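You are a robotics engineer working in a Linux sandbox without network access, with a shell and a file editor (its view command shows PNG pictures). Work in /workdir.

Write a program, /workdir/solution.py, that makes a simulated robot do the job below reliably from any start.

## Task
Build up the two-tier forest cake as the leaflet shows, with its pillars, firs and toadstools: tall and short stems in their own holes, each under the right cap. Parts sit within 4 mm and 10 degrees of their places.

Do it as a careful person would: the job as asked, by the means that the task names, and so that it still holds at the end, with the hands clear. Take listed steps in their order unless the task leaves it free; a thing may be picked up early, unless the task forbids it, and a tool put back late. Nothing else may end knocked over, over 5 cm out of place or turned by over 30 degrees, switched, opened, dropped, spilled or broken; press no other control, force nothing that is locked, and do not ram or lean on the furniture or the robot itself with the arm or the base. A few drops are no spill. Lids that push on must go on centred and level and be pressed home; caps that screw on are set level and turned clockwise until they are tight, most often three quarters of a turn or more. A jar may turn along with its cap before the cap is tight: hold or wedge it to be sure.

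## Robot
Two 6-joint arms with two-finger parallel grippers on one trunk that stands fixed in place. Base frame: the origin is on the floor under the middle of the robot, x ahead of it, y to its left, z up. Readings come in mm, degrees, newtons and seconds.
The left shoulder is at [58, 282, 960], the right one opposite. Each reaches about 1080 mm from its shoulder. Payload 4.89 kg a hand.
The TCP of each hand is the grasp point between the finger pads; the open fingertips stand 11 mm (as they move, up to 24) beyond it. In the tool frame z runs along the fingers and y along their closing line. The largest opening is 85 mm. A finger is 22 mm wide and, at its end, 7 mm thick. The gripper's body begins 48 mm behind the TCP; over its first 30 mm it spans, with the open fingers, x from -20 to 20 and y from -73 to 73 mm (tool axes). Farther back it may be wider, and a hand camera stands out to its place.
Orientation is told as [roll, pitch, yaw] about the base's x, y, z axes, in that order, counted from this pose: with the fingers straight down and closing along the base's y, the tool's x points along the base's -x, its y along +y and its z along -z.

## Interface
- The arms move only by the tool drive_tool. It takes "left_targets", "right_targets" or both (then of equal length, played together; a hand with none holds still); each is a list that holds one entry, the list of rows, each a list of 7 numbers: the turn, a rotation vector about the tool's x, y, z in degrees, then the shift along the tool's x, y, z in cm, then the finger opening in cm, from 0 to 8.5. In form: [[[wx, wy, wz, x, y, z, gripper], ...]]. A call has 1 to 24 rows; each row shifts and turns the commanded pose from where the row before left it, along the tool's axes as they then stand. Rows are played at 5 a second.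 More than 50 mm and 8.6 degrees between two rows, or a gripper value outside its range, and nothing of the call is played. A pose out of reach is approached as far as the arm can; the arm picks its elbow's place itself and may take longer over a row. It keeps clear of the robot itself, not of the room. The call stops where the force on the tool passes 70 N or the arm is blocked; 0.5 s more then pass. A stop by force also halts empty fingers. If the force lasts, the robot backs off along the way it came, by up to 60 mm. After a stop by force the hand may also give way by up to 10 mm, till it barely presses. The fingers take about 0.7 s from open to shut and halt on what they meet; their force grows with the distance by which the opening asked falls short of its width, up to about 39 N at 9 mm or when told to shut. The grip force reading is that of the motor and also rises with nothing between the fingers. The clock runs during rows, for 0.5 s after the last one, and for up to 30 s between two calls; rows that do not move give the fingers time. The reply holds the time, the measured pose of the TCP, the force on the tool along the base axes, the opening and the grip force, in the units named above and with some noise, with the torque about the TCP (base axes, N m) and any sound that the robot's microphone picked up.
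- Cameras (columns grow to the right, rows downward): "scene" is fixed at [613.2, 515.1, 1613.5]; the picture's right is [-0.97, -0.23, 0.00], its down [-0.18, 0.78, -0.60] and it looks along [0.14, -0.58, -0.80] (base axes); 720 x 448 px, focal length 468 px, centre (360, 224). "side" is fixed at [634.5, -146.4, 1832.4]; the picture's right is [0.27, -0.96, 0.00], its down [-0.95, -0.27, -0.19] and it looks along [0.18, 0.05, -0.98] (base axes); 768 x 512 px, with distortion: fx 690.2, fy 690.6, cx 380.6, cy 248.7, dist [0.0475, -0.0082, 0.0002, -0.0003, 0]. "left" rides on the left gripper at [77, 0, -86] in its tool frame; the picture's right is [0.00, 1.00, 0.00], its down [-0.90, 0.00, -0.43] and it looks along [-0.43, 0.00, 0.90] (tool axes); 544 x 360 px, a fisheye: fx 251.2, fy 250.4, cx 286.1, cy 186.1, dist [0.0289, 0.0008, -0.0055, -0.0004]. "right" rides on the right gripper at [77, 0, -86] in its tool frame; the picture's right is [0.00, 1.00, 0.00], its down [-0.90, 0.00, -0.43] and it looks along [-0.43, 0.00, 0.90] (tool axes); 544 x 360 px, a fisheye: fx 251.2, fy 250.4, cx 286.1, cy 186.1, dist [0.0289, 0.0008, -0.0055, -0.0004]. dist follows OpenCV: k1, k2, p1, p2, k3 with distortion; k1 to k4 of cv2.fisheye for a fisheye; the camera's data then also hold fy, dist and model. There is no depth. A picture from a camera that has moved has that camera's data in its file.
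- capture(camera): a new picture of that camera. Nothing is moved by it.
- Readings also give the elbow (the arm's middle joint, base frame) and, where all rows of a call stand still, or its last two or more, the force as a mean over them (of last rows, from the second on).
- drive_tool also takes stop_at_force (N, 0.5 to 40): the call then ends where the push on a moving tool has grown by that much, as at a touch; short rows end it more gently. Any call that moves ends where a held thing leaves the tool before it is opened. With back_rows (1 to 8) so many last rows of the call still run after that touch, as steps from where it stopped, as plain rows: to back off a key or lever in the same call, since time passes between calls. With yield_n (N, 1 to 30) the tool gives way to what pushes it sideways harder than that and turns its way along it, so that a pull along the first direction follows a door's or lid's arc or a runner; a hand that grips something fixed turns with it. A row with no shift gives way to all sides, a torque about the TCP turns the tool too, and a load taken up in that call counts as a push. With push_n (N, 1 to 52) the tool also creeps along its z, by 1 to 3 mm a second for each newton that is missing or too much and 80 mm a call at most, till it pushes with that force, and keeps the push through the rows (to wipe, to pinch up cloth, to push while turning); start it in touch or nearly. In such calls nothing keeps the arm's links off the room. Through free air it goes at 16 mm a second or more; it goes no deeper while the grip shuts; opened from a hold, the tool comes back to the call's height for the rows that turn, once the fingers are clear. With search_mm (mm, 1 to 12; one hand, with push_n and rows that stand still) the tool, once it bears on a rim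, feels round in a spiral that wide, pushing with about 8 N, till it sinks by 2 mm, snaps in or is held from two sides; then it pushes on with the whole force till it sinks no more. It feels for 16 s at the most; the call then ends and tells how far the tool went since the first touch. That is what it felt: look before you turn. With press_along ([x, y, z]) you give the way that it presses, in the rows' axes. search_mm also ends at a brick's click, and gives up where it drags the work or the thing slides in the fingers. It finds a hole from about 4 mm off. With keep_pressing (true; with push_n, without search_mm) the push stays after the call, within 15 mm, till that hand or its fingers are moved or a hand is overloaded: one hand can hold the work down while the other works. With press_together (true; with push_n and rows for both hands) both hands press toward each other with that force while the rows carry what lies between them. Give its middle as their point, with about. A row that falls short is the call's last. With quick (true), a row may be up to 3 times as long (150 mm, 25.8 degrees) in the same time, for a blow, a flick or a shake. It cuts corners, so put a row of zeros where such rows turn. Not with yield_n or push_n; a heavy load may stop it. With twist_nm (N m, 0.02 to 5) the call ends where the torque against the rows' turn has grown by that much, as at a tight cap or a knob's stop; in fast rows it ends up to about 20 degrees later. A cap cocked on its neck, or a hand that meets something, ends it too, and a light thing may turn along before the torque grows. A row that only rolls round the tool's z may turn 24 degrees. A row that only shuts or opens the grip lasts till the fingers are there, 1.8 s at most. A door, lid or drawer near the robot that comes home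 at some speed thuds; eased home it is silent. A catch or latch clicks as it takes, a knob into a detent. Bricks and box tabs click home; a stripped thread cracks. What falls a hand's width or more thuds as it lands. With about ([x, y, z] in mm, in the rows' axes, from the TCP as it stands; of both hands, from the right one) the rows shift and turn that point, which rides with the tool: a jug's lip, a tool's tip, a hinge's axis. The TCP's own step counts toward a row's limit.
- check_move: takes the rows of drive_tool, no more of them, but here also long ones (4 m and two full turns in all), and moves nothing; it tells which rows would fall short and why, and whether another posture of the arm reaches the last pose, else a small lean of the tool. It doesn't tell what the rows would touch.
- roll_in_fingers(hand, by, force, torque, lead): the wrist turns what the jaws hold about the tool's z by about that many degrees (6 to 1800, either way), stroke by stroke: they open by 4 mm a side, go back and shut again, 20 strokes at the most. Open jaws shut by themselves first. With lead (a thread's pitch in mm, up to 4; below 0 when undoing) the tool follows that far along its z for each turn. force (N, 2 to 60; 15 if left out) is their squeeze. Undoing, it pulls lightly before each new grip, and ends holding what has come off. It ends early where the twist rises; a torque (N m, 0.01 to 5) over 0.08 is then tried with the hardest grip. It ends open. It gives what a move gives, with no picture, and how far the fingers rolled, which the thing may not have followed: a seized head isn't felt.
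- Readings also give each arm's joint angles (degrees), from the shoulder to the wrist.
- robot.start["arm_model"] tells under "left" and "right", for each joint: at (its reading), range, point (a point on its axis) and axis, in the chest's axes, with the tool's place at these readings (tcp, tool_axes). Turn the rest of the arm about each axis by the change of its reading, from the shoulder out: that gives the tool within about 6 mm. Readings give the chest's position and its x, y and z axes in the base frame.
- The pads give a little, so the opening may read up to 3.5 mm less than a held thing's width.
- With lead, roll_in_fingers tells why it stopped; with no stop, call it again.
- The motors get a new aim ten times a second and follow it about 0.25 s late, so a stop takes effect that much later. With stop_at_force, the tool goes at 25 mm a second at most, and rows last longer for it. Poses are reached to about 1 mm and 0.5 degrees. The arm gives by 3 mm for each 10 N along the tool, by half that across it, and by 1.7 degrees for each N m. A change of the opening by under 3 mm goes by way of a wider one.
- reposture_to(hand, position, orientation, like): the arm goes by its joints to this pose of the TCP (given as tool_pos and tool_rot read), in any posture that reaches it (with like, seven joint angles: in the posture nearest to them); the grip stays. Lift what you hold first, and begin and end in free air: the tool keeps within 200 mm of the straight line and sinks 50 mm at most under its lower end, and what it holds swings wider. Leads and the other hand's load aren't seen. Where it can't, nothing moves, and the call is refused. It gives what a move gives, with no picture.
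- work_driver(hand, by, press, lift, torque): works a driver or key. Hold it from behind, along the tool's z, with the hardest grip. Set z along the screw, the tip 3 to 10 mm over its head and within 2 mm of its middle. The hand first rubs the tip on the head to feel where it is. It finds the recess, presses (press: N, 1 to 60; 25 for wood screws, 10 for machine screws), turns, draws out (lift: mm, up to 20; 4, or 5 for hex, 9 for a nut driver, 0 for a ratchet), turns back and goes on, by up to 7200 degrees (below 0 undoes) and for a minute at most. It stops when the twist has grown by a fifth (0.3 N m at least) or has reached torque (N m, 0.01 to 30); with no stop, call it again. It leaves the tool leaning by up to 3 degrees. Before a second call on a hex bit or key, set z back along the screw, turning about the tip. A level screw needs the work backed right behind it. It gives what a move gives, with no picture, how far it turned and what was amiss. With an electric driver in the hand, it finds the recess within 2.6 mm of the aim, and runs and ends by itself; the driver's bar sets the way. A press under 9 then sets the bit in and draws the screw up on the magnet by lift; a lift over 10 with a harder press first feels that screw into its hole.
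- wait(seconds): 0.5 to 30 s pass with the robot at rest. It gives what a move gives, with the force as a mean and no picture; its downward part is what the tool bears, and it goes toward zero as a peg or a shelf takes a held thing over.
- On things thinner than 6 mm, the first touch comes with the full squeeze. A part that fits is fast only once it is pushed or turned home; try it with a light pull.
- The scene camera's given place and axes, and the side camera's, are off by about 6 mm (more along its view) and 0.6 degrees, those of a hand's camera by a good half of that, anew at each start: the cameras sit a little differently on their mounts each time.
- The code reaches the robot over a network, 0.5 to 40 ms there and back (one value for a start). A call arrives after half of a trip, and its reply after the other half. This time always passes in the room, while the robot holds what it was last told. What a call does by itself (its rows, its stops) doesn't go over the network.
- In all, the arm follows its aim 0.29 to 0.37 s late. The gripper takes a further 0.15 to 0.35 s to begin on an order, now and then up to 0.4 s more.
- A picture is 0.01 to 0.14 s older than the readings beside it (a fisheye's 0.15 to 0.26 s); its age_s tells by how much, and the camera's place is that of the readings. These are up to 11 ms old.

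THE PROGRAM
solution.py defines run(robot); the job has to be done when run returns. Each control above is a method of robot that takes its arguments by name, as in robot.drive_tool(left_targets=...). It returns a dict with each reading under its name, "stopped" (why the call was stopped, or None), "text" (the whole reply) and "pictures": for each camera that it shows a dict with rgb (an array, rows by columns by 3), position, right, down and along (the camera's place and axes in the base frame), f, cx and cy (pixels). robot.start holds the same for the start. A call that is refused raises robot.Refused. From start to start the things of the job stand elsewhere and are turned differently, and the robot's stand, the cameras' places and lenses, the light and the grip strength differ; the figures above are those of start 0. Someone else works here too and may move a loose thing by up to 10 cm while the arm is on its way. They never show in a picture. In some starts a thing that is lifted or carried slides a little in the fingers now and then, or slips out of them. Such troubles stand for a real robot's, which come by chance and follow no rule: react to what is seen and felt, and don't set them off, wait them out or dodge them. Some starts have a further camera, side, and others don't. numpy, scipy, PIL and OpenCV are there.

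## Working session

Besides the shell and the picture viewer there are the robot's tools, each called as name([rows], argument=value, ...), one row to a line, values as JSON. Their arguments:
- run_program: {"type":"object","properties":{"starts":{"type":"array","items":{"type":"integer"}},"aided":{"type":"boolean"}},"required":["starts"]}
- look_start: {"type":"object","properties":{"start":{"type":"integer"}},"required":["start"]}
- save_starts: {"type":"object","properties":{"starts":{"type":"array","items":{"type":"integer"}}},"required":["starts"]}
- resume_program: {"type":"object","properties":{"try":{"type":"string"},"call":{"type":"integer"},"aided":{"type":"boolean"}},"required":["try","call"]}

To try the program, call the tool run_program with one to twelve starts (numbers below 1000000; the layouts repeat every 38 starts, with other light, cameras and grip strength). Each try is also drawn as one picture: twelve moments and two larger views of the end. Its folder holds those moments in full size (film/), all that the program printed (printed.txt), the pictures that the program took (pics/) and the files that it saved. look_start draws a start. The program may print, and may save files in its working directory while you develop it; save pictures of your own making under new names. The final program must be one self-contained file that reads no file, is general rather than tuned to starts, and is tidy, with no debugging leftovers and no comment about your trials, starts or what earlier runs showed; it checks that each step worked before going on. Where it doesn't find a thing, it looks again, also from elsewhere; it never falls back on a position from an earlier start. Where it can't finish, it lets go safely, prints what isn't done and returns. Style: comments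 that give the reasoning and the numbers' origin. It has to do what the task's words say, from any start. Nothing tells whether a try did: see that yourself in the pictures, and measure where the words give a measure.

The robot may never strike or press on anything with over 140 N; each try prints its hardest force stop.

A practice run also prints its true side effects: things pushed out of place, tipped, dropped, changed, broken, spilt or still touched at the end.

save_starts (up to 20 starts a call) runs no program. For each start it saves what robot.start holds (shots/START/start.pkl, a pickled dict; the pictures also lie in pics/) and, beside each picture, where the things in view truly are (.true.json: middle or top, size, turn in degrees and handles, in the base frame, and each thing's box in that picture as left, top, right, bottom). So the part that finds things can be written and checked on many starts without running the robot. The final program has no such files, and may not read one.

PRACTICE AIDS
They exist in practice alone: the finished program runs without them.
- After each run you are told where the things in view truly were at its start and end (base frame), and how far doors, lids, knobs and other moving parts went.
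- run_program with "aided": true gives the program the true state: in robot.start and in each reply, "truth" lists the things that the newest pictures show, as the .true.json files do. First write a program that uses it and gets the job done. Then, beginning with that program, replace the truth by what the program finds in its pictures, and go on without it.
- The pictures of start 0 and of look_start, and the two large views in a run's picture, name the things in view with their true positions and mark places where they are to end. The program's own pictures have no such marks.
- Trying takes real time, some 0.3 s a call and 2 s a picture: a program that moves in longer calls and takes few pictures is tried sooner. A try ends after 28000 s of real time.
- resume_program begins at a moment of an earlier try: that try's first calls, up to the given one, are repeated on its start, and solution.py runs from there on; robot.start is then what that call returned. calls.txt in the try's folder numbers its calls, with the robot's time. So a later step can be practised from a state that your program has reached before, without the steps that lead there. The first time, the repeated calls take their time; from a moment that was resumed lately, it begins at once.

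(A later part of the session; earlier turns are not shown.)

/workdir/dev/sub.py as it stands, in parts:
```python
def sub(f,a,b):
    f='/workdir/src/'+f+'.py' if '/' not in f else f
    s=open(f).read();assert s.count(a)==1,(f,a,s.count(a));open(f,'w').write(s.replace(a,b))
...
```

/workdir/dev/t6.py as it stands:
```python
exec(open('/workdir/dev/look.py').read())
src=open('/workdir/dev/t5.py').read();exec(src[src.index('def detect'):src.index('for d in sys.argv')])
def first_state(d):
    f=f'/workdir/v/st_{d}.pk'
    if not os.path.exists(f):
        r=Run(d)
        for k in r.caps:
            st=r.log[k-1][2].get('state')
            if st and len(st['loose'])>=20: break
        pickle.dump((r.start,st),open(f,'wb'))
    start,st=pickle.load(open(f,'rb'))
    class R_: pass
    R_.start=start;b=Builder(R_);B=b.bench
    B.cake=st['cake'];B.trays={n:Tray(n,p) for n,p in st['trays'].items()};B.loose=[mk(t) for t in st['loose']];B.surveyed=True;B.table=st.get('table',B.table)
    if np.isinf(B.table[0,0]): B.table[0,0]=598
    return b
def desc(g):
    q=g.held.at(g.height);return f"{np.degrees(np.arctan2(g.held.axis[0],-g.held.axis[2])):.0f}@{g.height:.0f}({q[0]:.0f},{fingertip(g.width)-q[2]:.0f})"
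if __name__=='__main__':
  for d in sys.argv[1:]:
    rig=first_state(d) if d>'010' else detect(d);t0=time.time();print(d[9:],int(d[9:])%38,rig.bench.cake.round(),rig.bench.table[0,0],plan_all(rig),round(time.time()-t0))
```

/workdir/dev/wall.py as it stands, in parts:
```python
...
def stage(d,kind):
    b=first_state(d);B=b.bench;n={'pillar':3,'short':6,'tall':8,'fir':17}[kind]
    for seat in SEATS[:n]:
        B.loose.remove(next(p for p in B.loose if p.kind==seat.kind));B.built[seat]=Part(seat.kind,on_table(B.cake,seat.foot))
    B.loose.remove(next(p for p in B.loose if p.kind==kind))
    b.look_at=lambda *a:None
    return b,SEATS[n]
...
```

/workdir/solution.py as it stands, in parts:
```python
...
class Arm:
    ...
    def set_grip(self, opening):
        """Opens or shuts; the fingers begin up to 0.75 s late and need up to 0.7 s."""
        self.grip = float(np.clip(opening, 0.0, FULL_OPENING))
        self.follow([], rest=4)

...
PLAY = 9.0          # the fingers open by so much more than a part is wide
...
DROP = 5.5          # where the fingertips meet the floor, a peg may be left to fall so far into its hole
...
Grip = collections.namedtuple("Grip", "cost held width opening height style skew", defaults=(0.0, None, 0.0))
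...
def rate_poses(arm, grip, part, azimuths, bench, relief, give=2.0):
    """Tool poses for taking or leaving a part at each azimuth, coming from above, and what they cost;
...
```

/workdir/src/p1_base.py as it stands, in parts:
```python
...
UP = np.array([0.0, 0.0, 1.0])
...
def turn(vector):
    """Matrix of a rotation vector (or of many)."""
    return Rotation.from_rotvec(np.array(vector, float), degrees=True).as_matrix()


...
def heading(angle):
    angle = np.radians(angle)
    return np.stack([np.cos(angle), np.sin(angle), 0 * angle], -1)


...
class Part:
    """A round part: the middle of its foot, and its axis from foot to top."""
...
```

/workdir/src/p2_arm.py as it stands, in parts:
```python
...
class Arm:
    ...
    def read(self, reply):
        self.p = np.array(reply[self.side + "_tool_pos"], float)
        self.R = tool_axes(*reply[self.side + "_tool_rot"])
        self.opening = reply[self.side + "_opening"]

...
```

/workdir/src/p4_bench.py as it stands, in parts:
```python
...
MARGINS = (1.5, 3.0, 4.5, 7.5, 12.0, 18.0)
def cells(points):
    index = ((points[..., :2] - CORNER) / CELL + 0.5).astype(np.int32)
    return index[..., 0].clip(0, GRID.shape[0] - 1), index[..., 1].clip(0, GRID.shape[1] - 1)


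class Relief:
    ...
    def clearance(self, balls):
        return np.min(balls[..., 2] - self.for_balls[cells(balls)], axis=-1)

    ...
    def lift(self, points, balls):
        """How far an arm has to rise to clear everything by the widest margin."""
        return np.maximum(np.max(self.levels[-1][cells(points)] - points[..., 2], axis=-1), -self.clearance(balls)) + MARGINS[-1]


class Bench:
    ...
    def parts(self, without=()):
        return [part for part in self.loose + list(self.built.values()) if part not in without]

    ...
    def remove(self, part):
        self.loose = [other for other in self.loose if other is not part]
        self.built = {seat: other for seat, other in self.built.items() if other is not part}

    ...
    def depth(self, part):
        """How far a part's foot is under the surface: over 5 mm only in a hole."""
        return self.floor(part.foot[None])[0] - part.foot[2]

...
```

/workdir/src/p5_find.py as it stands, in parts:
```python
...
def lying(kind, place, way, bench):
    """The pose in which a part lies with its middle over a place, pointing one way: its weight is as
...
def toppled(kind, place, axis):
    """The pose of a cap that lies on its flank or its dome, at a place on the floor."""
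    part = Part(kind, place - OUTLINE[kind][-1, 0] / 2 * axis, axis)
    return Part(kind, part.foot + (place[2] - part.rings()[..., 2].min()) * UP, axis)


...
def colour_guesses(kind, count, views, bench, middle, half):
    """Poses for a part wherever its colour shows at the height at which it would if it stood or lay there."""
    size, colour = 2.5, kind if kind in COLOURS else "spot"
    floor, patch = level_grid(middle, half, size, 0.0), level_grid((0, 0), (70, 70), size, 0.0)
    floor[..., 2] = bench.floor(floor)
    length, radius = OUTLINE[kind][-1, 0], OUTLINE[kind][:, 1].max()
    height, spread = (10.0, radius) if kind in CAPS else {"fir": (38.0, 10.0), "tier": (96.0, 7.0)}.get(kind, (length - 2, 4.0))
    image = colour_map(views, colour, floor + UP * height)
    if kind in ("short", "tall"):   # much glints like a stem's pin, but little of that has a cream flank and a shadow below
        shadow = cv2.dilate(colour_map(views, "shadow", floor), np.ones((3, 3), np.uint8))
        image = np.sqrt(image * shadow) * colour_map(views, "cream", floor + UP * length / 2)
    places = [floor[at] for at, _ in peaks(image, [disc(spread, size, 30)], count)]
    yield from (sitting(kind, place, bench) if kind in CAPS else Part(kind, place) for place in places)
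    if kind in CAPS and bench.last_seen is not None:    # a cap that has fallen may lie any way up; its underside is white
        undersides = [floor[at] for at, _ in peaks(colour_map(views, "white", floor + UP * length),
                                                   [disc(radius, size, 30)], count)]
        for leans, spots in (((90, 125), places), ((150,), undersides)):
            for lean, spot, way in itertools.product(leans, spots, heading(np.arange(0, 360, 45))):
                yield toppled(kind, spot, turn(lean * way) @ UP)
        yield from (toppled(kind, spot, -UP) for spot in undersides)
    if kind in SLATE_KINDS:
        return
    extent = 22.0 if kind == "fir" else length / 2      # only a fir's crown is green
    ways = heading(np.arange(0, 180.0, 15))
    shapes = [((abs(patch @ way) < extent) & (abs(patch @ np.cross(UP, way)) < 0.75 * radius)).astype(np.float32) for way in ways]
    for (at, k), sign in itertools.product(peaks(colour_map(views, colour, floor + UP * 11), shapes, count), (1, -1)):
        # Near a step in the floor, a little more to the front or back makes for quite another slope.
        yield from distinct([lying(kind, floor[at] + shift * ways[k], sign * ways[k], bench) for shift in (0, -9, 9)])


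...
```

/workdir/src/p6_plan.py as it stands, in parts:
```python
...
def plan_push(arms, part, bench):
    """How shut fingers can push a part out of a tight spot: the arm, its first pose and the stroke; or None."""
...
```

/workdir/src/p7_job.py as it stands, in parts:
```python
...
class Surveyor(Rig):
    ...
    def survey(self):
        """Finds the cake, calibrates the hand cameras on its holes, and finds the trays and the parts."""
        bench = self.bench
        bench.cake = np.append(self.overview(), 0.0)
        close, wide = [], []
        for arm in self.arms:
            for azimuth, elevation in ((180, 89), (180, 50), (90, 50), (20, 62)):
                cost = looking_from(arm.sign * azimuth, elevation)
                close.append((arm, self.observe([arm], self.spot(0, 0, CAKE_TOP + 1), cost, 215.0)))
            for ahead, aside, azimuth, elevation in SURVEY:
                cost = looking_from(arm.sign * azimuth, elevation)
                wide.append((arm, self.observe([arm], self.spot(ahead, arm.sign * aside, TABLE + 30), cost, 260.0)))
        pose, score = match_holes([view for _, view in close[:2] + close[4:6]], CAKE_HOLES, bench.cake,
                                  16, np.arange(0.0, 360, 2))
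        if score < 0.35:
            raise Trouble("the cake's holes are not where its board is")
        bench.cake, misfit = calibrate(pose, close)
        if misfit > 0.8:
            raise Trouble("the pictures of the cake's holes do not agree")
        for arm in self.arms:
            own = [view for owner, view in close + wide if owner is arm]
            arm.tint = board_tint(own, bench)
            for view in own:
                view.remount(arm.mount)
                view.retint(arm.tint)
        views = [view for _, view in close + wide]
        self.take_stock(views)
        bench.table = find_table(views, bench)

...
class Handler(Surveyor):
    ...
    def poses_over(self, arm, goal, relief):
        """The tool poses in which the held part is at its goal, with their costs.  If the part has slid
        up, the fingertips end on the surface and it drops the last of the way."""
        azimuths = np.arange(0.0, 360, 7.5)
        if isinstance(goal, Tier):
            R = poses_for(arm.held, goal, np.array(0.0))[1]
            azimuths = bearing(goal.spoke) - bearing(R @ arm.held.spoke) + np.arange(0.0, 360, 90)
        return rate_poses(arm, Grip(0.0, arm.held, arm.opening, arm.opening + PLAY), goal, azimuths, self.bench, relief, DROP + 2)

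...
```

run_program(starts=[251,229,243], aided=true)

```text
start 251: the program ran to its end; ended at 710 s after 379 calls; force stops 0; side effects: none; picture: runs/034_start251/film.png
truly, at the start (base frame, mm): forest cake middle [824.0, -94.0, 780.0], turned 4.0 degrees; cake pillar middle [931.0, 269.0, 801.0], turned -86.0 degrees; cake pillar middle [934.0, 219.0, 801.0], turned -86.0 degrees; cake pillar middle [937.0, 169.0, 801.0], turned -86.0 degrees; cake pillar middle [940.0, 119.0, 801.0], turned -86.0 degrees; small cake tier middle [957.0, -372.0, 791.0], turned -79.0 degrees; tall toadstool stem middle [834.0, 213.0, 788.0], turned -86.0 degrees; red toadstool cap middle [729.0, -310.0, 758.0], turned -71.0 degrees; short toadstool stem middle [762.0, 355.0, 761.0], turned 30.0 degrees; yellow toadstool cap middle [686.0, -393.0, 759.0], turned -71.0 degrees; short toadstool stem middle [790.0, 110.0, 777.0], turned -86.0 degrees; brown toadstool cap middle [771.0, -431.0, 758.0], turned -71.0 degrees; tall toadstool stem middle [840.0, 113.0, 788.0], turned -86.0 degrees; yellow toadstool cap middle [726.0, -472.0, 759.0], turned 12.0 degrees; short toadstool stem middle [710.0, 183.0, 761.0], turned -95.0 degrees; brown toadstool cap middle [665.0, -332.0, 758.0], turned -71.0 degrees
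truly, at the end (base frame, mm): forest cake middle [824.0, -94.0, 780.0], turned 4.0 degrees; cake pillar middle [931.0, 269.0, 801.0], turned -86.0 degrees; cake pillar middle [934.0, 219.0, 801.0], turned -86.0 degrees; cake pillar middle [937.0, 169.0, 801.0], turned -86.0 degrees; cake pillar middle [940.0, 119.0, 801.0], turned -86.0 degrees; small cake tier middle [957.0, -372.0, 791.0], turned -79.0 degrees; tall toadstool stem middle [682.0, -1.0, 748.0], turned -25.0 degrees; red toadstool cap middle [729.0, -310.0, 758.0], turned -71.0 degrees; short toadstool stem middle [762.0, 355.0, 761.0], turned 30.0 degrees; yellow toadstool cap middle [686.0, -393.0, 759.0], turned -71.0 degrees; short toadstool stem middle [651.0, -32.0, 747.0], turned -46.0 degrees; brown toadstool cap middle [771.0, -431.0, 758.0], turned -71.0 degrees; tall toadstool stem middle [840.0, 113.0, 788.0], turned -86.0 degrees; yellow toadstool cap middle [726.0, -472.0, 759.0], turned 12.0 degrees; short toadstool stem middle [733.0, 318.0, 748.0], turned 74.0 degrees; brown toadstool cap middle [665.0, -332.0, 758.0], turned -71.0 degrees

start 229: the program ran to its end; ended at 567 s after 288 calls; force stops 0; side effects: none; picture: runs/034_start229/film.png
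truly, at the start (base frame, mm): forest cake middle [813.0, 15.0, 780.0], turned -90.0 degrees; cake pillar middle [983.0, 358.0, 801.0], turned -114.0 degrees; cake pillar middle [963.0, 312.0, 801.0], turned -114.0 degrees; cake pillar middle [943.0, 266.0, 801.0], turned -114.0 degrees; cake pillar middle [923.0, 220.0, 801.0], turned -114.0 degrees; small cake tier middle [971.0, -255.0, 791.0], turned 32.0 degrees; tall toadstool stem middle [872.0, 352.0, 788.0], turned -114.0 degrees; red toadstool cap middle [795.0, -211.0, 758.0], turned -107.0 degrees; short toadstool stem middle [857.0, 451.0, 761.0], turned -45.0 degrees; yellow toadstool cap middle [712.0, -253.0, 759.0], turned -107.0 degrees; short toadstool stem middle [750.0, 289.0, 761.0], turned -28.0 degrees; brown toadstool cap middle [758.0, -334.0, 758.0], turned -107.0 degrees; tall toadstool stem middle [795.0, 233.0, 772.0], turned -158.0 degrees; yellow toadstool cap middle [693.0, -314.0, 759.0], turned -107.0 degrees; short toadstool stem middle [706.0, 291.0, 761.0], turned 27.0 degrees; brown toadstool cap middle [730.0, -192.0, 758.0], turned -107.0 degrees
truly, at the end (base frame, mm): forest cake middle [813.0, 15.0, 780.0], turned -90.0 degrees; cake pillar middle [983.0, 358.0, 801.0], turned -114.0 degrees; cake pillar middle [963.0, 312.0, 801.0], turned -114.0 degrees; cake pillar middle [943.0, 266.0, 801.0], turned -114.0 degrees; cake pillar middle [923.0, 220.0, 801.0], turned -114.0 degrees; small cake tier middle [971.0, -255.0, 791.0], turned 32.0 degrees; tall toadstool stem middle [734.0, 193.0, 748.0], turned -102.0 degrees; red toadstool cap middle [795.0, -211.0, 758.0], turned -107.0 degrees; short toadstool stem middle [857.0, 451.0, 761.0], turned -45.0 degrees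; yellow toadstool cap middle [712.0, -253.0, 759.0], turned -107.0 degrees; short toadstool stem middle [723.0, -126.0, 747.0], turned 95.0 degrees; brown toadstool cap middle [758.0, -334.0, 758.0], turned -107.0 degrees; tall toadstool stem middle [795.0, 233.0, 772.0], turned -158.0 degrees; yellow toadstool cap middle [693.0, -314.0, 759.0], turned -107.0 degrees; short toadstool stem middle [850.0, 516.0, 747.0], turned -24.0 degrees; brown toadstool cap middle [730.0, -192.0, 758.0], turned -107.0 degrees

start 243: the program ran to its end; ended at 935 s after 494 calls; force stops 0; side effects: none; picture: runs/034_start243/film.png
truly, at the start (base frame, mm): forest cake middle [814.0, 20.0, 780.0], turned 8.0 degrees; cake pillar middle [911.0, 381.0, 801.0], turned -89.0 degrees; cake pillar middle [912.0, 331.0, 801.0], turned -89.0 degrees; cake pillar middle [912.0, 281.0, 801.0], turned -89.0 degrees; cake pillar middle [913.0, 231.0, 801.0], turned -89.0 degrees; small cake tier middle [870.0, -247.0, 791.0], turned -76.0 degrees; tall toadstool stem middle [812.0, 330.0, 788.0], turned -89.0 degrees; red toadstool cap middle [742.0, -254.0, 758.0], turned -99.0 degrees; short toadstool stem middle [708.0, 400.0, 761.0], turned -102.0 degrees; yellow toadstool cap middle [665.0, -307.0, 759.0], turned -99.0 degrees; short toadstool stem middle [763.0, 229.0, 777.0], turned -89.0 degrees; brown toadstool cap middle [722.0, -380.0, 758.0], turned -99.0 degrees; tall toadstool stem middle [813.0, 230.0, 788.0], turned -89.0 degrees; yellow toadstool cap middle [655.0, -370.0, 759.0], turned -99.0 degrees; short toadstool stem middle [708.0, 265.0, 747.0], turned -88.0 degrees; brown toadstool cap middle [637.0, -232.0, 756.0], turned -106.0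 degrees
truly, at the end (base frame, mm): forest cake middle [814.0, 20.0, 780.0], turned 8.0 degrees; cake pillar middle [912.0, 381.0, 801.0], turned -89.0 degrees; cake pillar middle [913.0, 331.0, 801.0], turned -89.0 degrees; cake pillar middle [913.0, 281.0, 801.0], turned -90.0 degrees; cake pillar middle [913.0, 231.0, 801.0], turned -90.0 degrees; small cake tier middle [870.0, -247.0, 791.0], turned -76.0 degrees; tall toadstool stem middle [711.0, 174.0, 748.0], turned -60.0 degrees; red toadstool cap middle [742.0, -254.0, 758.0], turned -99.0 degrees; short toadstool stem middle [729.0, 434.0, 747.0], turned 179.0 degrees; yellow toadstool cap middle [665.0, -307.0, 759.0], turned -99.0 degrees; short toadstool stem middle [725.0, -134.0, 748.0], turned 151.0 degrees; brown toadstool cap middle [722.0, -380.0, 758.0], turned -99.0 degrees; tall toadstool stem middle [813.0, 230.0, 788.0], turned -90.0 degrees; yellow toadstool cap middle [655.0, -370.0, 759.0], turned -99.0 degrees; short toadstool stem middle [703.0, 356.0, 747.0], turned 150.0 degrees; brown toadstool cap middle [637.0, -232.0, 756.0], turned -106.0 degrees
```

```bash
cd /workdir; for s in 251 229 243; do echo "=== $s"; grep -v '^$' runs/034_start$s/printed.txt | grep -vE "  got |  gauge |  lower in|stock|SEARCH|DETOUR|pushed|plan \(|cake d|PICK" | sed 's/  */ /g;s/array//g' | cut -c1-90; done; cat v/r1.txt | sed 's/array//g;s/np.float64//g;s/  */ /g' | cut -c1-150
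```

```text
=== 251
[ 64 95] table [ 597. -549. inf inf]
[ 65 122] Trouble the right arm did not get to its goal: it fell short
[ 96 184] STAGED short [721.5 15.7 740. ] [-0.7 0.7 0. ] None
[ 114 211] PUSH short [702 7 750] lean 95 sc 0.36 axis [ 0.7 0.7 -0.1]
[ 132 245] FREE after 1 short [635 -44 749] lean 95 sc 0.33 64
[ 158 298] STAGED tall [721.5 16.5 740. ] [-0.7 0.7 0. ] stopped in row 10 (left hand): th
[ 176 328] PUSH tall [695 0 750] lean 93 sc 0.44 axis [ 0.6 0.8 -0.1]
[ 201 372] PUSH tall [687 -5 750] lean 93 sc 0.37 axis [ 0.6 0.8 -0.1]
[ 225 417] PUSH tall [680 -11 750] lean 93 sc 0.45 axis [ 0.6 0.8 -0.1]
[ 250 462] FREE after 3 tall [668 -31 750] lean 93 sc 0.50 79
[ 268 495] Trouble there is no room for the hand at the short's place
[ 271 500] EMPTY
[ 282 523] PUT_DOWN
Trouble: there is no room for the hand at the short's place
[ 337 629] STAGED short [755.9 238.4 740. ] [-1. -0.1 0. ] stopped in row 11 (left hand): 
[ 355 655] PUSH short [748 263 750] lean 95 sc 0.27 axis [-0. -1. -0.1]
[ 378 700] FREE after 1 short [713 323 749] lean 95 sc 0.31 32
calls 379 pics 77 cpu 104 MB 301
=== 229
[ 64 100] table [ 598.5 -450. inf inf]
[ 93 178] STAGED short [809.3 399.8 740. ] [-0.9 0.4 0. ] None
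[ 111 207] PUSH short [794 385 750] lean 95 sc 0.36 axis [ 0.3 0.9 -0.1]
[ 128 244] FREE after 1 short [841 497 749] lean 95 sc 0.46 25
[ 153 293] STAGED short [702. -86.9 740. ] [-0.7 -0.7 0. ] None
[ 173 334] PUSH short [ 711 -107 750] lean 95 sc 0.40 axis [-0.8 0.7 -0.1]
[ 200 395] FREE after 1 short [ 744 -123 750] lean 95 sc 0.49 49
[ 226 445] STAGED tall [711.2 124.3 740. ] [-0.7 0.7 0. ] None
[ 244 475] PUSH tall [685 109 750] lean 93 sc 0.46 axis [ 0.7 0.8 -0.1]
[ 269 520] PUSH tall [668 97 751] lean 94 sc 0.47 axis [ 0.6 0.8 -0.1]
[ 287 556] FREE after 2 tall [701 201 750] lean 93 sc 0.38 33
[ 287 556] no stage
[ 287 556] no stage
calls 288 pics 57 cpu 72 MB 293
=== 243
[ 64 100] table [ 597. -450. inf inf]
[ 79 143] Trouble there is no room for the hand at the short's place
[ 82 149] EMPTY
[ 92 174] PUT_DOWN
[ 111 198] left d [ 0.4 -0.1 0.1] lean 0.1 sc 0.60 LOOSE
[ 137 248] STAGED short [720.6 -97.4 740. ] [-0.6 -0.8 0. ] stopped in row 11 (right hand)
[ 156 280] PUSH short [700 -89 750] lean 95 sc 0.34 axis [ 0.7 -0.7 -0.1]
[ 183 338] PUSH short [678 -73 750] lean 95 sc 0.40 axis [ 0.7 -0.7 -0.1]
[ 209 397] FREE after 2 short [ 711 -150 750] lean 95 sc 0.44 20
[ 236 451] STAGED tall [711.7 129.7 740. ] [-0.7 0.7 0. ] stopped in row 10 (left hand): t
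[ 254 480] PUSH tall [687 112 750] lean 93 sc 0.45 axis [ 0.6 0.8 -0.1]
[ 279 525] PUSH tall [677 108 750] lean 94 sc 0.46 axis [ 0.6 0.8 -0.1]
[ 304 572] PUSH tall [668 93 750] lean 94 sc 0.49 axis [ 0.5 0.9 -0.1]
[ 321 610] FREE after 3 tall [687 152 750] lean 93 sc 0.51 28
[ 345 663] STAGED short [736.9 281.8 740. ] [-1. -0. 0.] None
[ 363 690] PUSH short [731 302 750] lean 95 sc 0.34 axis [-0.1 -1. -0.1]
[ 388 738] PUSH short [728 346 750] lean 95 sc 0.33 axis [ 0. -1. -0.1]
[ 406 772] FREE after 2 short [729 456 749] lean 95 sc 0.43 36
[ 432 818] STAGED short [736.8 340.1 740. ] [-1. -0. 0.] stopped in row 11 (left hand): th
[ 450 845] PUSH short [732 319 750] lean 95 sc 0.33 axis [-0.1 1. -0.1]
[ 475 892] PUSH short [730 228 750] lean 95 sc 0.34 axis [ 0. 1. -0.1]
[ 493 929] FREE after 2 short [714 375 749] lean 95 sc 0.29 26
calls 494 pics 96 cpu 114 MB 286
020_start193 survey 20 was 20 [] min evidence 0.35 | end 20 refound 20 {} []
020_start205 survey 20 was 20 [] min evidence 0.33 | end 20 refound 19 {'red': 1} []
020_start209 survey 20 was 20 [] min evidence 0.34 | end 17 refound 15 {'brown': 1, 'yellow': 1, 'red': 1} [('tier', ([ 927., -433., 740.]), (0.66)), 
020_start216 survey 20 was 20 [] min evidence 0.25 | end 20 refound 20 {} []
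020_start217 survey 20 was 20 [] min evidence 0.36 | end 20 refound 19 {'red': 1} []
020_start220 survey 20 was 20 [] min evidence 0.31 | end 11 refound 11 {} [('fir', ([928., 274., 740.]), (0.5)), ('tier', ([ 950., -393., 740.]), (0.6
020_start224 survey 20 was 20 [] min evidence 0.34 | end 20 refound 18 {'yellow': 2} []
020_start225 survey 20 was 20 [] min evidence 0.28 | end 20 refound 20 {} []
020_start226 survey 20 was 20 [] min evidence 0.4 | end 20 refound 19 {'red': 1} []
020_start227 survey 20 was 20 [] min evidence 0.38 | end 20 refound 19 {'brown': 1} []
025_start0 survey 20 was 20 [] min evidence 0.42 | end 20 refound 20 {} []
025_start2 survey 20 was 20 [] min evidence 0.34 | end 20 refound 20 {} []
025_start22 survey 20 was 20 [] min evidence 0.33 | end 20 refound 20 {} []
025_start25 survey 20 was 20 [] min evidence 0.35 | end 20 refound 19 {'red': 1} []
025_start28 survey 20 was 20 [] min evidence 0.37 | end 0 refound 0 {} [('pillar', ([987., 321., 744.]), (0.62)), ('pillar', ([984., 272., 744.]), (0.
025_start6 survey 20 was 20 [] min evidence 0.38 | end 20 refound 20 {} []
026_start229 survey 20 was 20 [] min evidence 0.34 | end 20 refound 19 {'red': 1} []
026_start243 survey 20 was 20 [] min evidence 0.34 | end 20 refound 20 {} []
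026_start247 survey 20 was 20 [] min evidence 0.32 | end 20 refound 20 {} []
026_start251 survey 20 was 20 [] min evidence 0.34 | end 20 refound 20 {} []
026_start256 survey 20 was 20 [] min evidence 0.36 | end 20 refound 20 {} []
026_start257 survey 20 was 20 [] min evidence 0.33 | end 20 refound 18 {'brown': 1, 'red': 1} []
026_start258 survey 20 was 20 [] min evidence 0.37 | end 20 refound 20 {} []
026_start260 survey 20 was 20 [] min evidence 0.33 | end 20 refound 18 {'brown': 1, 'red': 1} []
026_start261 survey 20 was 20 [] min evidence 0.39 | end 20 refound 19 {'red': 1} []
026_start265 survey 20 was 20 [] min evidence 0.33 | end 20 refound 19 {'brown': 1} []
```

```bash
cd /workdir && dev/build.sh && cp -r src src_v8 && cp solution.py final_v8.py && timeout 500 python3 dev/smoke.py 020_start209 2>&1 | tail -3; python3 -m pyflakes solution.py 2>&1 | head; awk 'length>128' solution.py | wc -l; sed -n 1,16p solution.py; sed -n '/^FLAT, FINGER_END/,$p' src/p6_plan.py; grep -nE "\b(start [0-9]|trial|earlier run|debug|pickle|open\()" solution.py
```

```text
2287 solution.py
short r -10@24(-4,7) 20 | short r 60@26(6,5) 28 | fir l -50@28(0,7) 29 | fir r -50@58(-8,4) 30 | fir r -10@58(0,5) 27 | 020_start209 518 2875 130
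python3.13: No module named pyflakes
3
"""Builds the two-tier forest cake of the leaflet.

Both hand cameras are first calibrated on the holes of the cake.  Then every part goes the same way:
it is found, a grip is planned that has room at both ends of the trip, it is picked up, its seat in
the fingers is measured with both hand cameras, it is lowered into its place by touch, and it is
looked at there.  Lengths are in mm, angles in degrees, places in the robot's base frame.
"""
import collections
import functools
import itertools

import cv2
import numpy as np
from scipy.ndimage import gaussian_filter1d, grey_dilation, map_coordinates, maximum_filter1d
from scipy.optimize import least_squares
from scipy.spatial import cKDTree
FLAT, FINGER_END = 4.0, 7.0


def rehearse_pushes(part, bench, relief, starts, ways):
    """Plays straight pushes through on a plan of the table.  The part is a row of discs that gives way to
    walls and to the flat of a finger.  Returns, for each push and every 10 mm of it, what the part's place
    costs: it should have moved, but not down a step, and have room round it, on the table and in reach."""
    floor, (reach, radii), every = bench.floor(part.middle[None])[0], part.discs(), np.arange(len(ways))
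    gap = CELL * cv2.distanceTransform((relief.heights < floor + 2).astype(np.uint8), cv2.DIST_L2, 5)
    away, sides = np.stack([*np.gradient(gap), 0 * gap], -1), np.cross(UP, ways)[:, None]
    middle, angle = np.tile(part.middle * [1, 1, 0], (len(ways), 1)), np.full(len(ways), bearing(part.axis))
    first, jammed, costs = middle[0] + np.outer(reach, heading(angle[0])), np.zeros(len(ways), bool), []
    for done in range(0, 151, 2):
        for by_finger in (True, False) * 3:
            axis = heading(angle)
            discs = middle[:, None] + reach[:, None] * axis[:, None]
            apart = discs - (starts + done * ways)[:, None] * [1, 1, 0]
            apart -= dot(apart, sides).clip(-FLAT, FLAT)[..., None] * sides
            depths = radii + FINGER_END - norm(apart) if by_finger else radii - 2 - gap[cells(discs)]
            k = depths.argmax(axis=1)
            # The rubber's friction turns its push mostly toward the way that it goes; the table's friction
            # holds the part back at its two ends.
            normal = unit(unit(apart[every, k]) + 2 * ways if by_finger else away[cells(discs[every, k])])
            lever = reach[k] * np.cross(axis, normal)[:, 2]
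            spin = lever / (part.length / 2) ** 2
            shift = depths[every, k].clip(0, 3) / (1 + spin * lever)
            middle, angle = middle + shift[:, None] * normal, angle + np.degrees(shift * spin)
        jammed |= (np.max(radii + FINGER_END - norm(apart), axis=1) > 2.5) | (bench.floor(middle) < floor)
        if done % 10 == 0:
            edge = np.minimum(middle[:, :2] - bench.table[0], bench.table[1] - middle[:, :2]).min(axis=1)
            around = relief.levels[-1][cells(middle[:, None] + 40 * heading(AZIMUTHS))] - floor
            cost = ((40 - gap[cells(middle)]).clip(0) + (65 - edge).clip(0) + around.clip(0, 80).mean(axis=1) / 2
                    + (middle[:, 0] - part.middle[0]).clip(0) / 10 + done / 30)
            costs.append(np.where(jammed | (norm(discs - first).max(axis=1) < 10), np.inf, cost))
    return np.transpose(costs)


def plan_push(arms, part, bench):
    """How shut fingers can push a part out of a tight spot: the arm, its first pose and the stroke; or None."""
    cleared, whole, (reach, radii) = bench.relief([part]), bench.relief(), part.discs()
    # The pushes come from all round, start 6 mm behind the part, and pass its middle at a share of its breadth.
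    azimuth, share = combinations(np.arange(0.0, 360, 7.5), (0, -0.4, 0.4, -0.75, 0.75))
    ways, sides, discs = heading(azimuth), heading(azimuth + 90), np.outer(heading(bearing(part.axis)), reach)
    aside = share[:, None] * (np.max(abs(sides @ discs) + radii, axis=1, keepdims=True) + 2)
    chord = (radii + FINGER_END + 6) ** 2 - (abs(sides @ discs - aside) - FLAT).clip(0) ** 2
    behind = np.max(np.sqrt(chord.clip(0)) - ways @ discs, axis=1, keepdims=True, where=chord > 0, initial=0)
    starts = np.append(part.middle[:2], bench.floor(part.middle[None])) - behind * ways + aside * sides
    outcomes, best = rehearse_pushes(part, bench, cleared, starts, ways), (np.inf, None)
    # The hand may lean to find room, but that lifts a corner of the fingers, which can then ride up on the part.
    yaw, toward, lean = combinations((-110, -90, -70, 70, 90, 110), np.arange(0, 360, 45), (0, 12, 25))
    yaw, toward, lean = (values[(lean > 0) | (toward == 0)] for values in (yaw, toward, lean))
    for push, arm in itertools.product(np.argsort(outcomes.min(axis=1)), arms):
        R = turn(azimuth[push] * UP) @ turn(heading(toward) * lean[:, None]) @ tool_axes(0, 0, yaw)
        # From the TCP to the middle of the fingers' end, whose lowest corner passes 2.5 mm over the floor.
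        tip = fingertip(0.0) * R[..., 2] - np.outer(abs(R[:, 2]) @ [PAD_HALF, FINGER_END, 0.0] + 2.5, UP)
        costs = least = lean / 8 + 15 * abs(R[:, 2, 0]) + abs(abs(yaw) - 90) / 10
        for n, outcome in enumerate(outcomes[push]):
            k, stroke = np.flatnonzero(costs + outcomes[push, n:].min() < best[0]), 10 * n * ways[push]
            if not len(k):
                break
            p, room = starts[push] + stroke - tip, np.zeros(len(R), int)
            k = k[arm.joints(p[k] + [[[0, 0, 0]], [[0, 0, 70]]], R[k])[1].min(axis=0) > SLACK]
            room[k] = (cleared if n else whole).room(*arm.body(p[k], R[k], 0.0))
            costs = np.maximum(costs, least + ROOM_COSTS[room] / 6)
            k = costs.argmin()
            if costs[k] + outcome < best[0]:
                best = (costs[k] + outcome, (arm, p[k] - stroke, R[k], stroke))
    return best[1]
1578:    # The pushes come from all round, start 6 mm behind the part, and pass its middle at a share of its breadth.
```

```bash
cd /workdir && awk 'length>128{print FILENAME":"FNR": "length}' src/*.py; cat > dev/t.py <<'E'
exec(open('/workdir/dev/wall.py').read())
import warnings;warnings.simplefilter('error')
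rng=np.random.default_rng(0);b,seat=stage('029_start278' if os.path.exists('/workdir/v/st_029_start278.pk') else '026_start251','short');B=b.bench
cases=[p for k in ('tier','red','yellow','pillar','fir') for p in [next(p for p in B.parts() if p.kind==k)]]
cases+=[lying('short',np.array([1250.,0,740]),heading(10),B),lying('fir',np.array([612.,300,740]),heading(80),B),toppled('red',np.array([*B.cake[:2],821.]),turn(100*heading(0))@UP),toppled('brown',np.array([700.,400,740]),-UP),lying('pillar',np.append(B.trays['rack'].pose[:2]+[-70,0],768),heading(90),B),Part('short',[700,380,740])]
for p in cases:
    new=p not in B.parts()
    if new: B.loose.append(p)
    t=time.time();pl=plan_push(b.arms,p,B);print(p.kind,p.foot.round(),pl and (pl[0].side,pl[1].round(),pl[3].round()),round(time.time()-t,1))
    if new: B.loose.remove(p)
E
python3 dev/t.py
```

```text
src/p4_bench.py:43: 129
src/p5_find.py:322: 130
src/p7_job.py:382: 130
tier [ 919. -480.  740.] ('right', array([ 945., -398.,  767.]), array([ -0., -20.,   0.])) 0.9
red [ 784. -501.  748.] ('right', array([ 757., -471.,  776.]), array([18., -8.,  0.])) 0.5
yellow [ 717. -511.  749.] ('right', array([ 743., -534.,  776.]), array([-17.,  10.,   0.])) 0.5
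pillar [ 874. -227.  758.] ('right', array([ 855., -251.,  848.]), array([16., 12.,  0.])) 1.2
fir [848. 180. 756.] ('left', array([812., 171., 795.]), array([48., 13.,  0.])) 1.1
short [1229.   -4.  749.] None 0.7
fir [605. 262. 760.] ('left', array([578., 314., 767.]), array([ 55., -23.,   0.])) 0.6
red [ 816. -190.  843.] ('right', array([ 789., -230.,  848.]), array([ 3., 10.,  0.])) 1.4
brown [700. 400. 760.] ('left', array([716., 362., 767.]), array([-8., 18.,  0.])) 0.8
pillar [753.  48. 776.] ('left', array([749., 184., 795.]), array([ -0., -30.,   0.])) 0.6
short [700. 380. 740.] ('left', array([716., 353., 767.]), array([-12.,  16.,   0.])) 0.8Exception ignored in: <_io.FileIO name='/workdir/v/st_029_start278.pk' mode='rb' closefd=True>
Traceback (most recent call last):
  File "<string>", line 11, in first_state
ResourceWarning: unclosed file <_io.BufferedReader name='/workdir/v/st_029_start278.pk'>
```

```bash
cd /workdir && sed -n 41,44p src/p4_bench.py; sed -n 320,323p src/p5_find.py; sed -n 380,383p src/p7_job.py; cat > dev/e.py <<'E'
exec(open('/workdir/dev/sub.py').read())
sub('p4_bench','''        return np.maximum(np.max(self.levels[-1][cells(points)] - points[..., 2], axis=-1), -self.clearance(balls)) + MARGINS[-1]''','''        sunk = np.max(self.levels[-1][cells(points)] - points[..., 2], axis=-1)
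        return np.maximum(sunk, -self.clearance(balls)) + MARGINS[-1]''')
sub('p5_find','''    shapes = [((abs(patch @ way) < extent) & (abs(patch @ np.cross(UP, way)) < 0.75 * radius)).astype(np.float32) for way in ways]''','''    shapes = [((abs(patch @ way) < extent) & (abs(patch @ np.cross(UP, way)) < 0.75 * radius)).astype(np.float32)
              for way in ways]''')
sub('p7_job','''        return rate_poses(arm, Grip(0.0, arm.held, arm.opening, arm.opening + PLAY), goal, azimuths, self.bench, relief, DROP + 2)''','''        grip = Grip(0.0, arm.held, arm.opening, arm.opening + PLAY)
        return rate_poses(arm, grip, goal, azimuths, self.bench, relief, DROP + 2)''')
sub('p7_job','''        bench = self.bench
        plan = plan_push(self.arms, part, bench) if bench.depth(part) < 5 or part.lean > 45 else None
        if plan:
            arm, p, R, stroke = plan
            arm.set_grip(0.0)
            relief = bench.relief()
''','''        in_hole = self.bench.depth(part) > 5 and part.lean < 45
        plan = None if in_hole else plan_push(self.arms, part, self.bench)
        if plan:
            arm, p, R, stroke = plan
            arm.set_grip(0.0)
            relief = self.bench.relief()
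''')
E
python3 dev/e.py && dev/build.sh && rm -r src_v8 && cp -r src src_v8 && cp solution.py final_v8.py && timeout 500 python3 dev/smoke.py 026_start251 2>&1 | tail -1
```

```text
    def lift(self, points, balls):
        """How far an arm has to rise to clear everything by the widest margin."""
        return np.maximum(np.max(self.levels[-1][cells(points)] - points[..., 2], axis=-1), -self.clearance(balls)) + MARGINS[-1]

    extent = 22.0 if kind == "fir" else length / 2      # only a fir's crown is green
    ways = heading(np.arange(0, 180.0, 15))
    shapes = [((abs(patch @ way) < extent) & (abs(patch @ np.cross(UP, way)) < 0.75 * radius)).astype(np.float32) for way in ways]
    for (at, k), sign in itertools.product(peaks(colour_map(views, colour, floor + UP * 11), shapes, count), (1, -1)):
            R = poses_for(arm.held, goal, np.array(0.0))[1]
            azimuths = bearing(goal.spoke) - bearing(R @ arm.held.spoke) + np.arange(0.0, 360, 90)
        return rate_poses(arm, Grip(0.0, arm.held, arm.opening, arm.opening + PLAY), goal, azimuths, self.bench, relief, DROP + 2)

2290 solution.py
fir r -10@58(-4,7) 33 | 026_start251 552 2977 140
```

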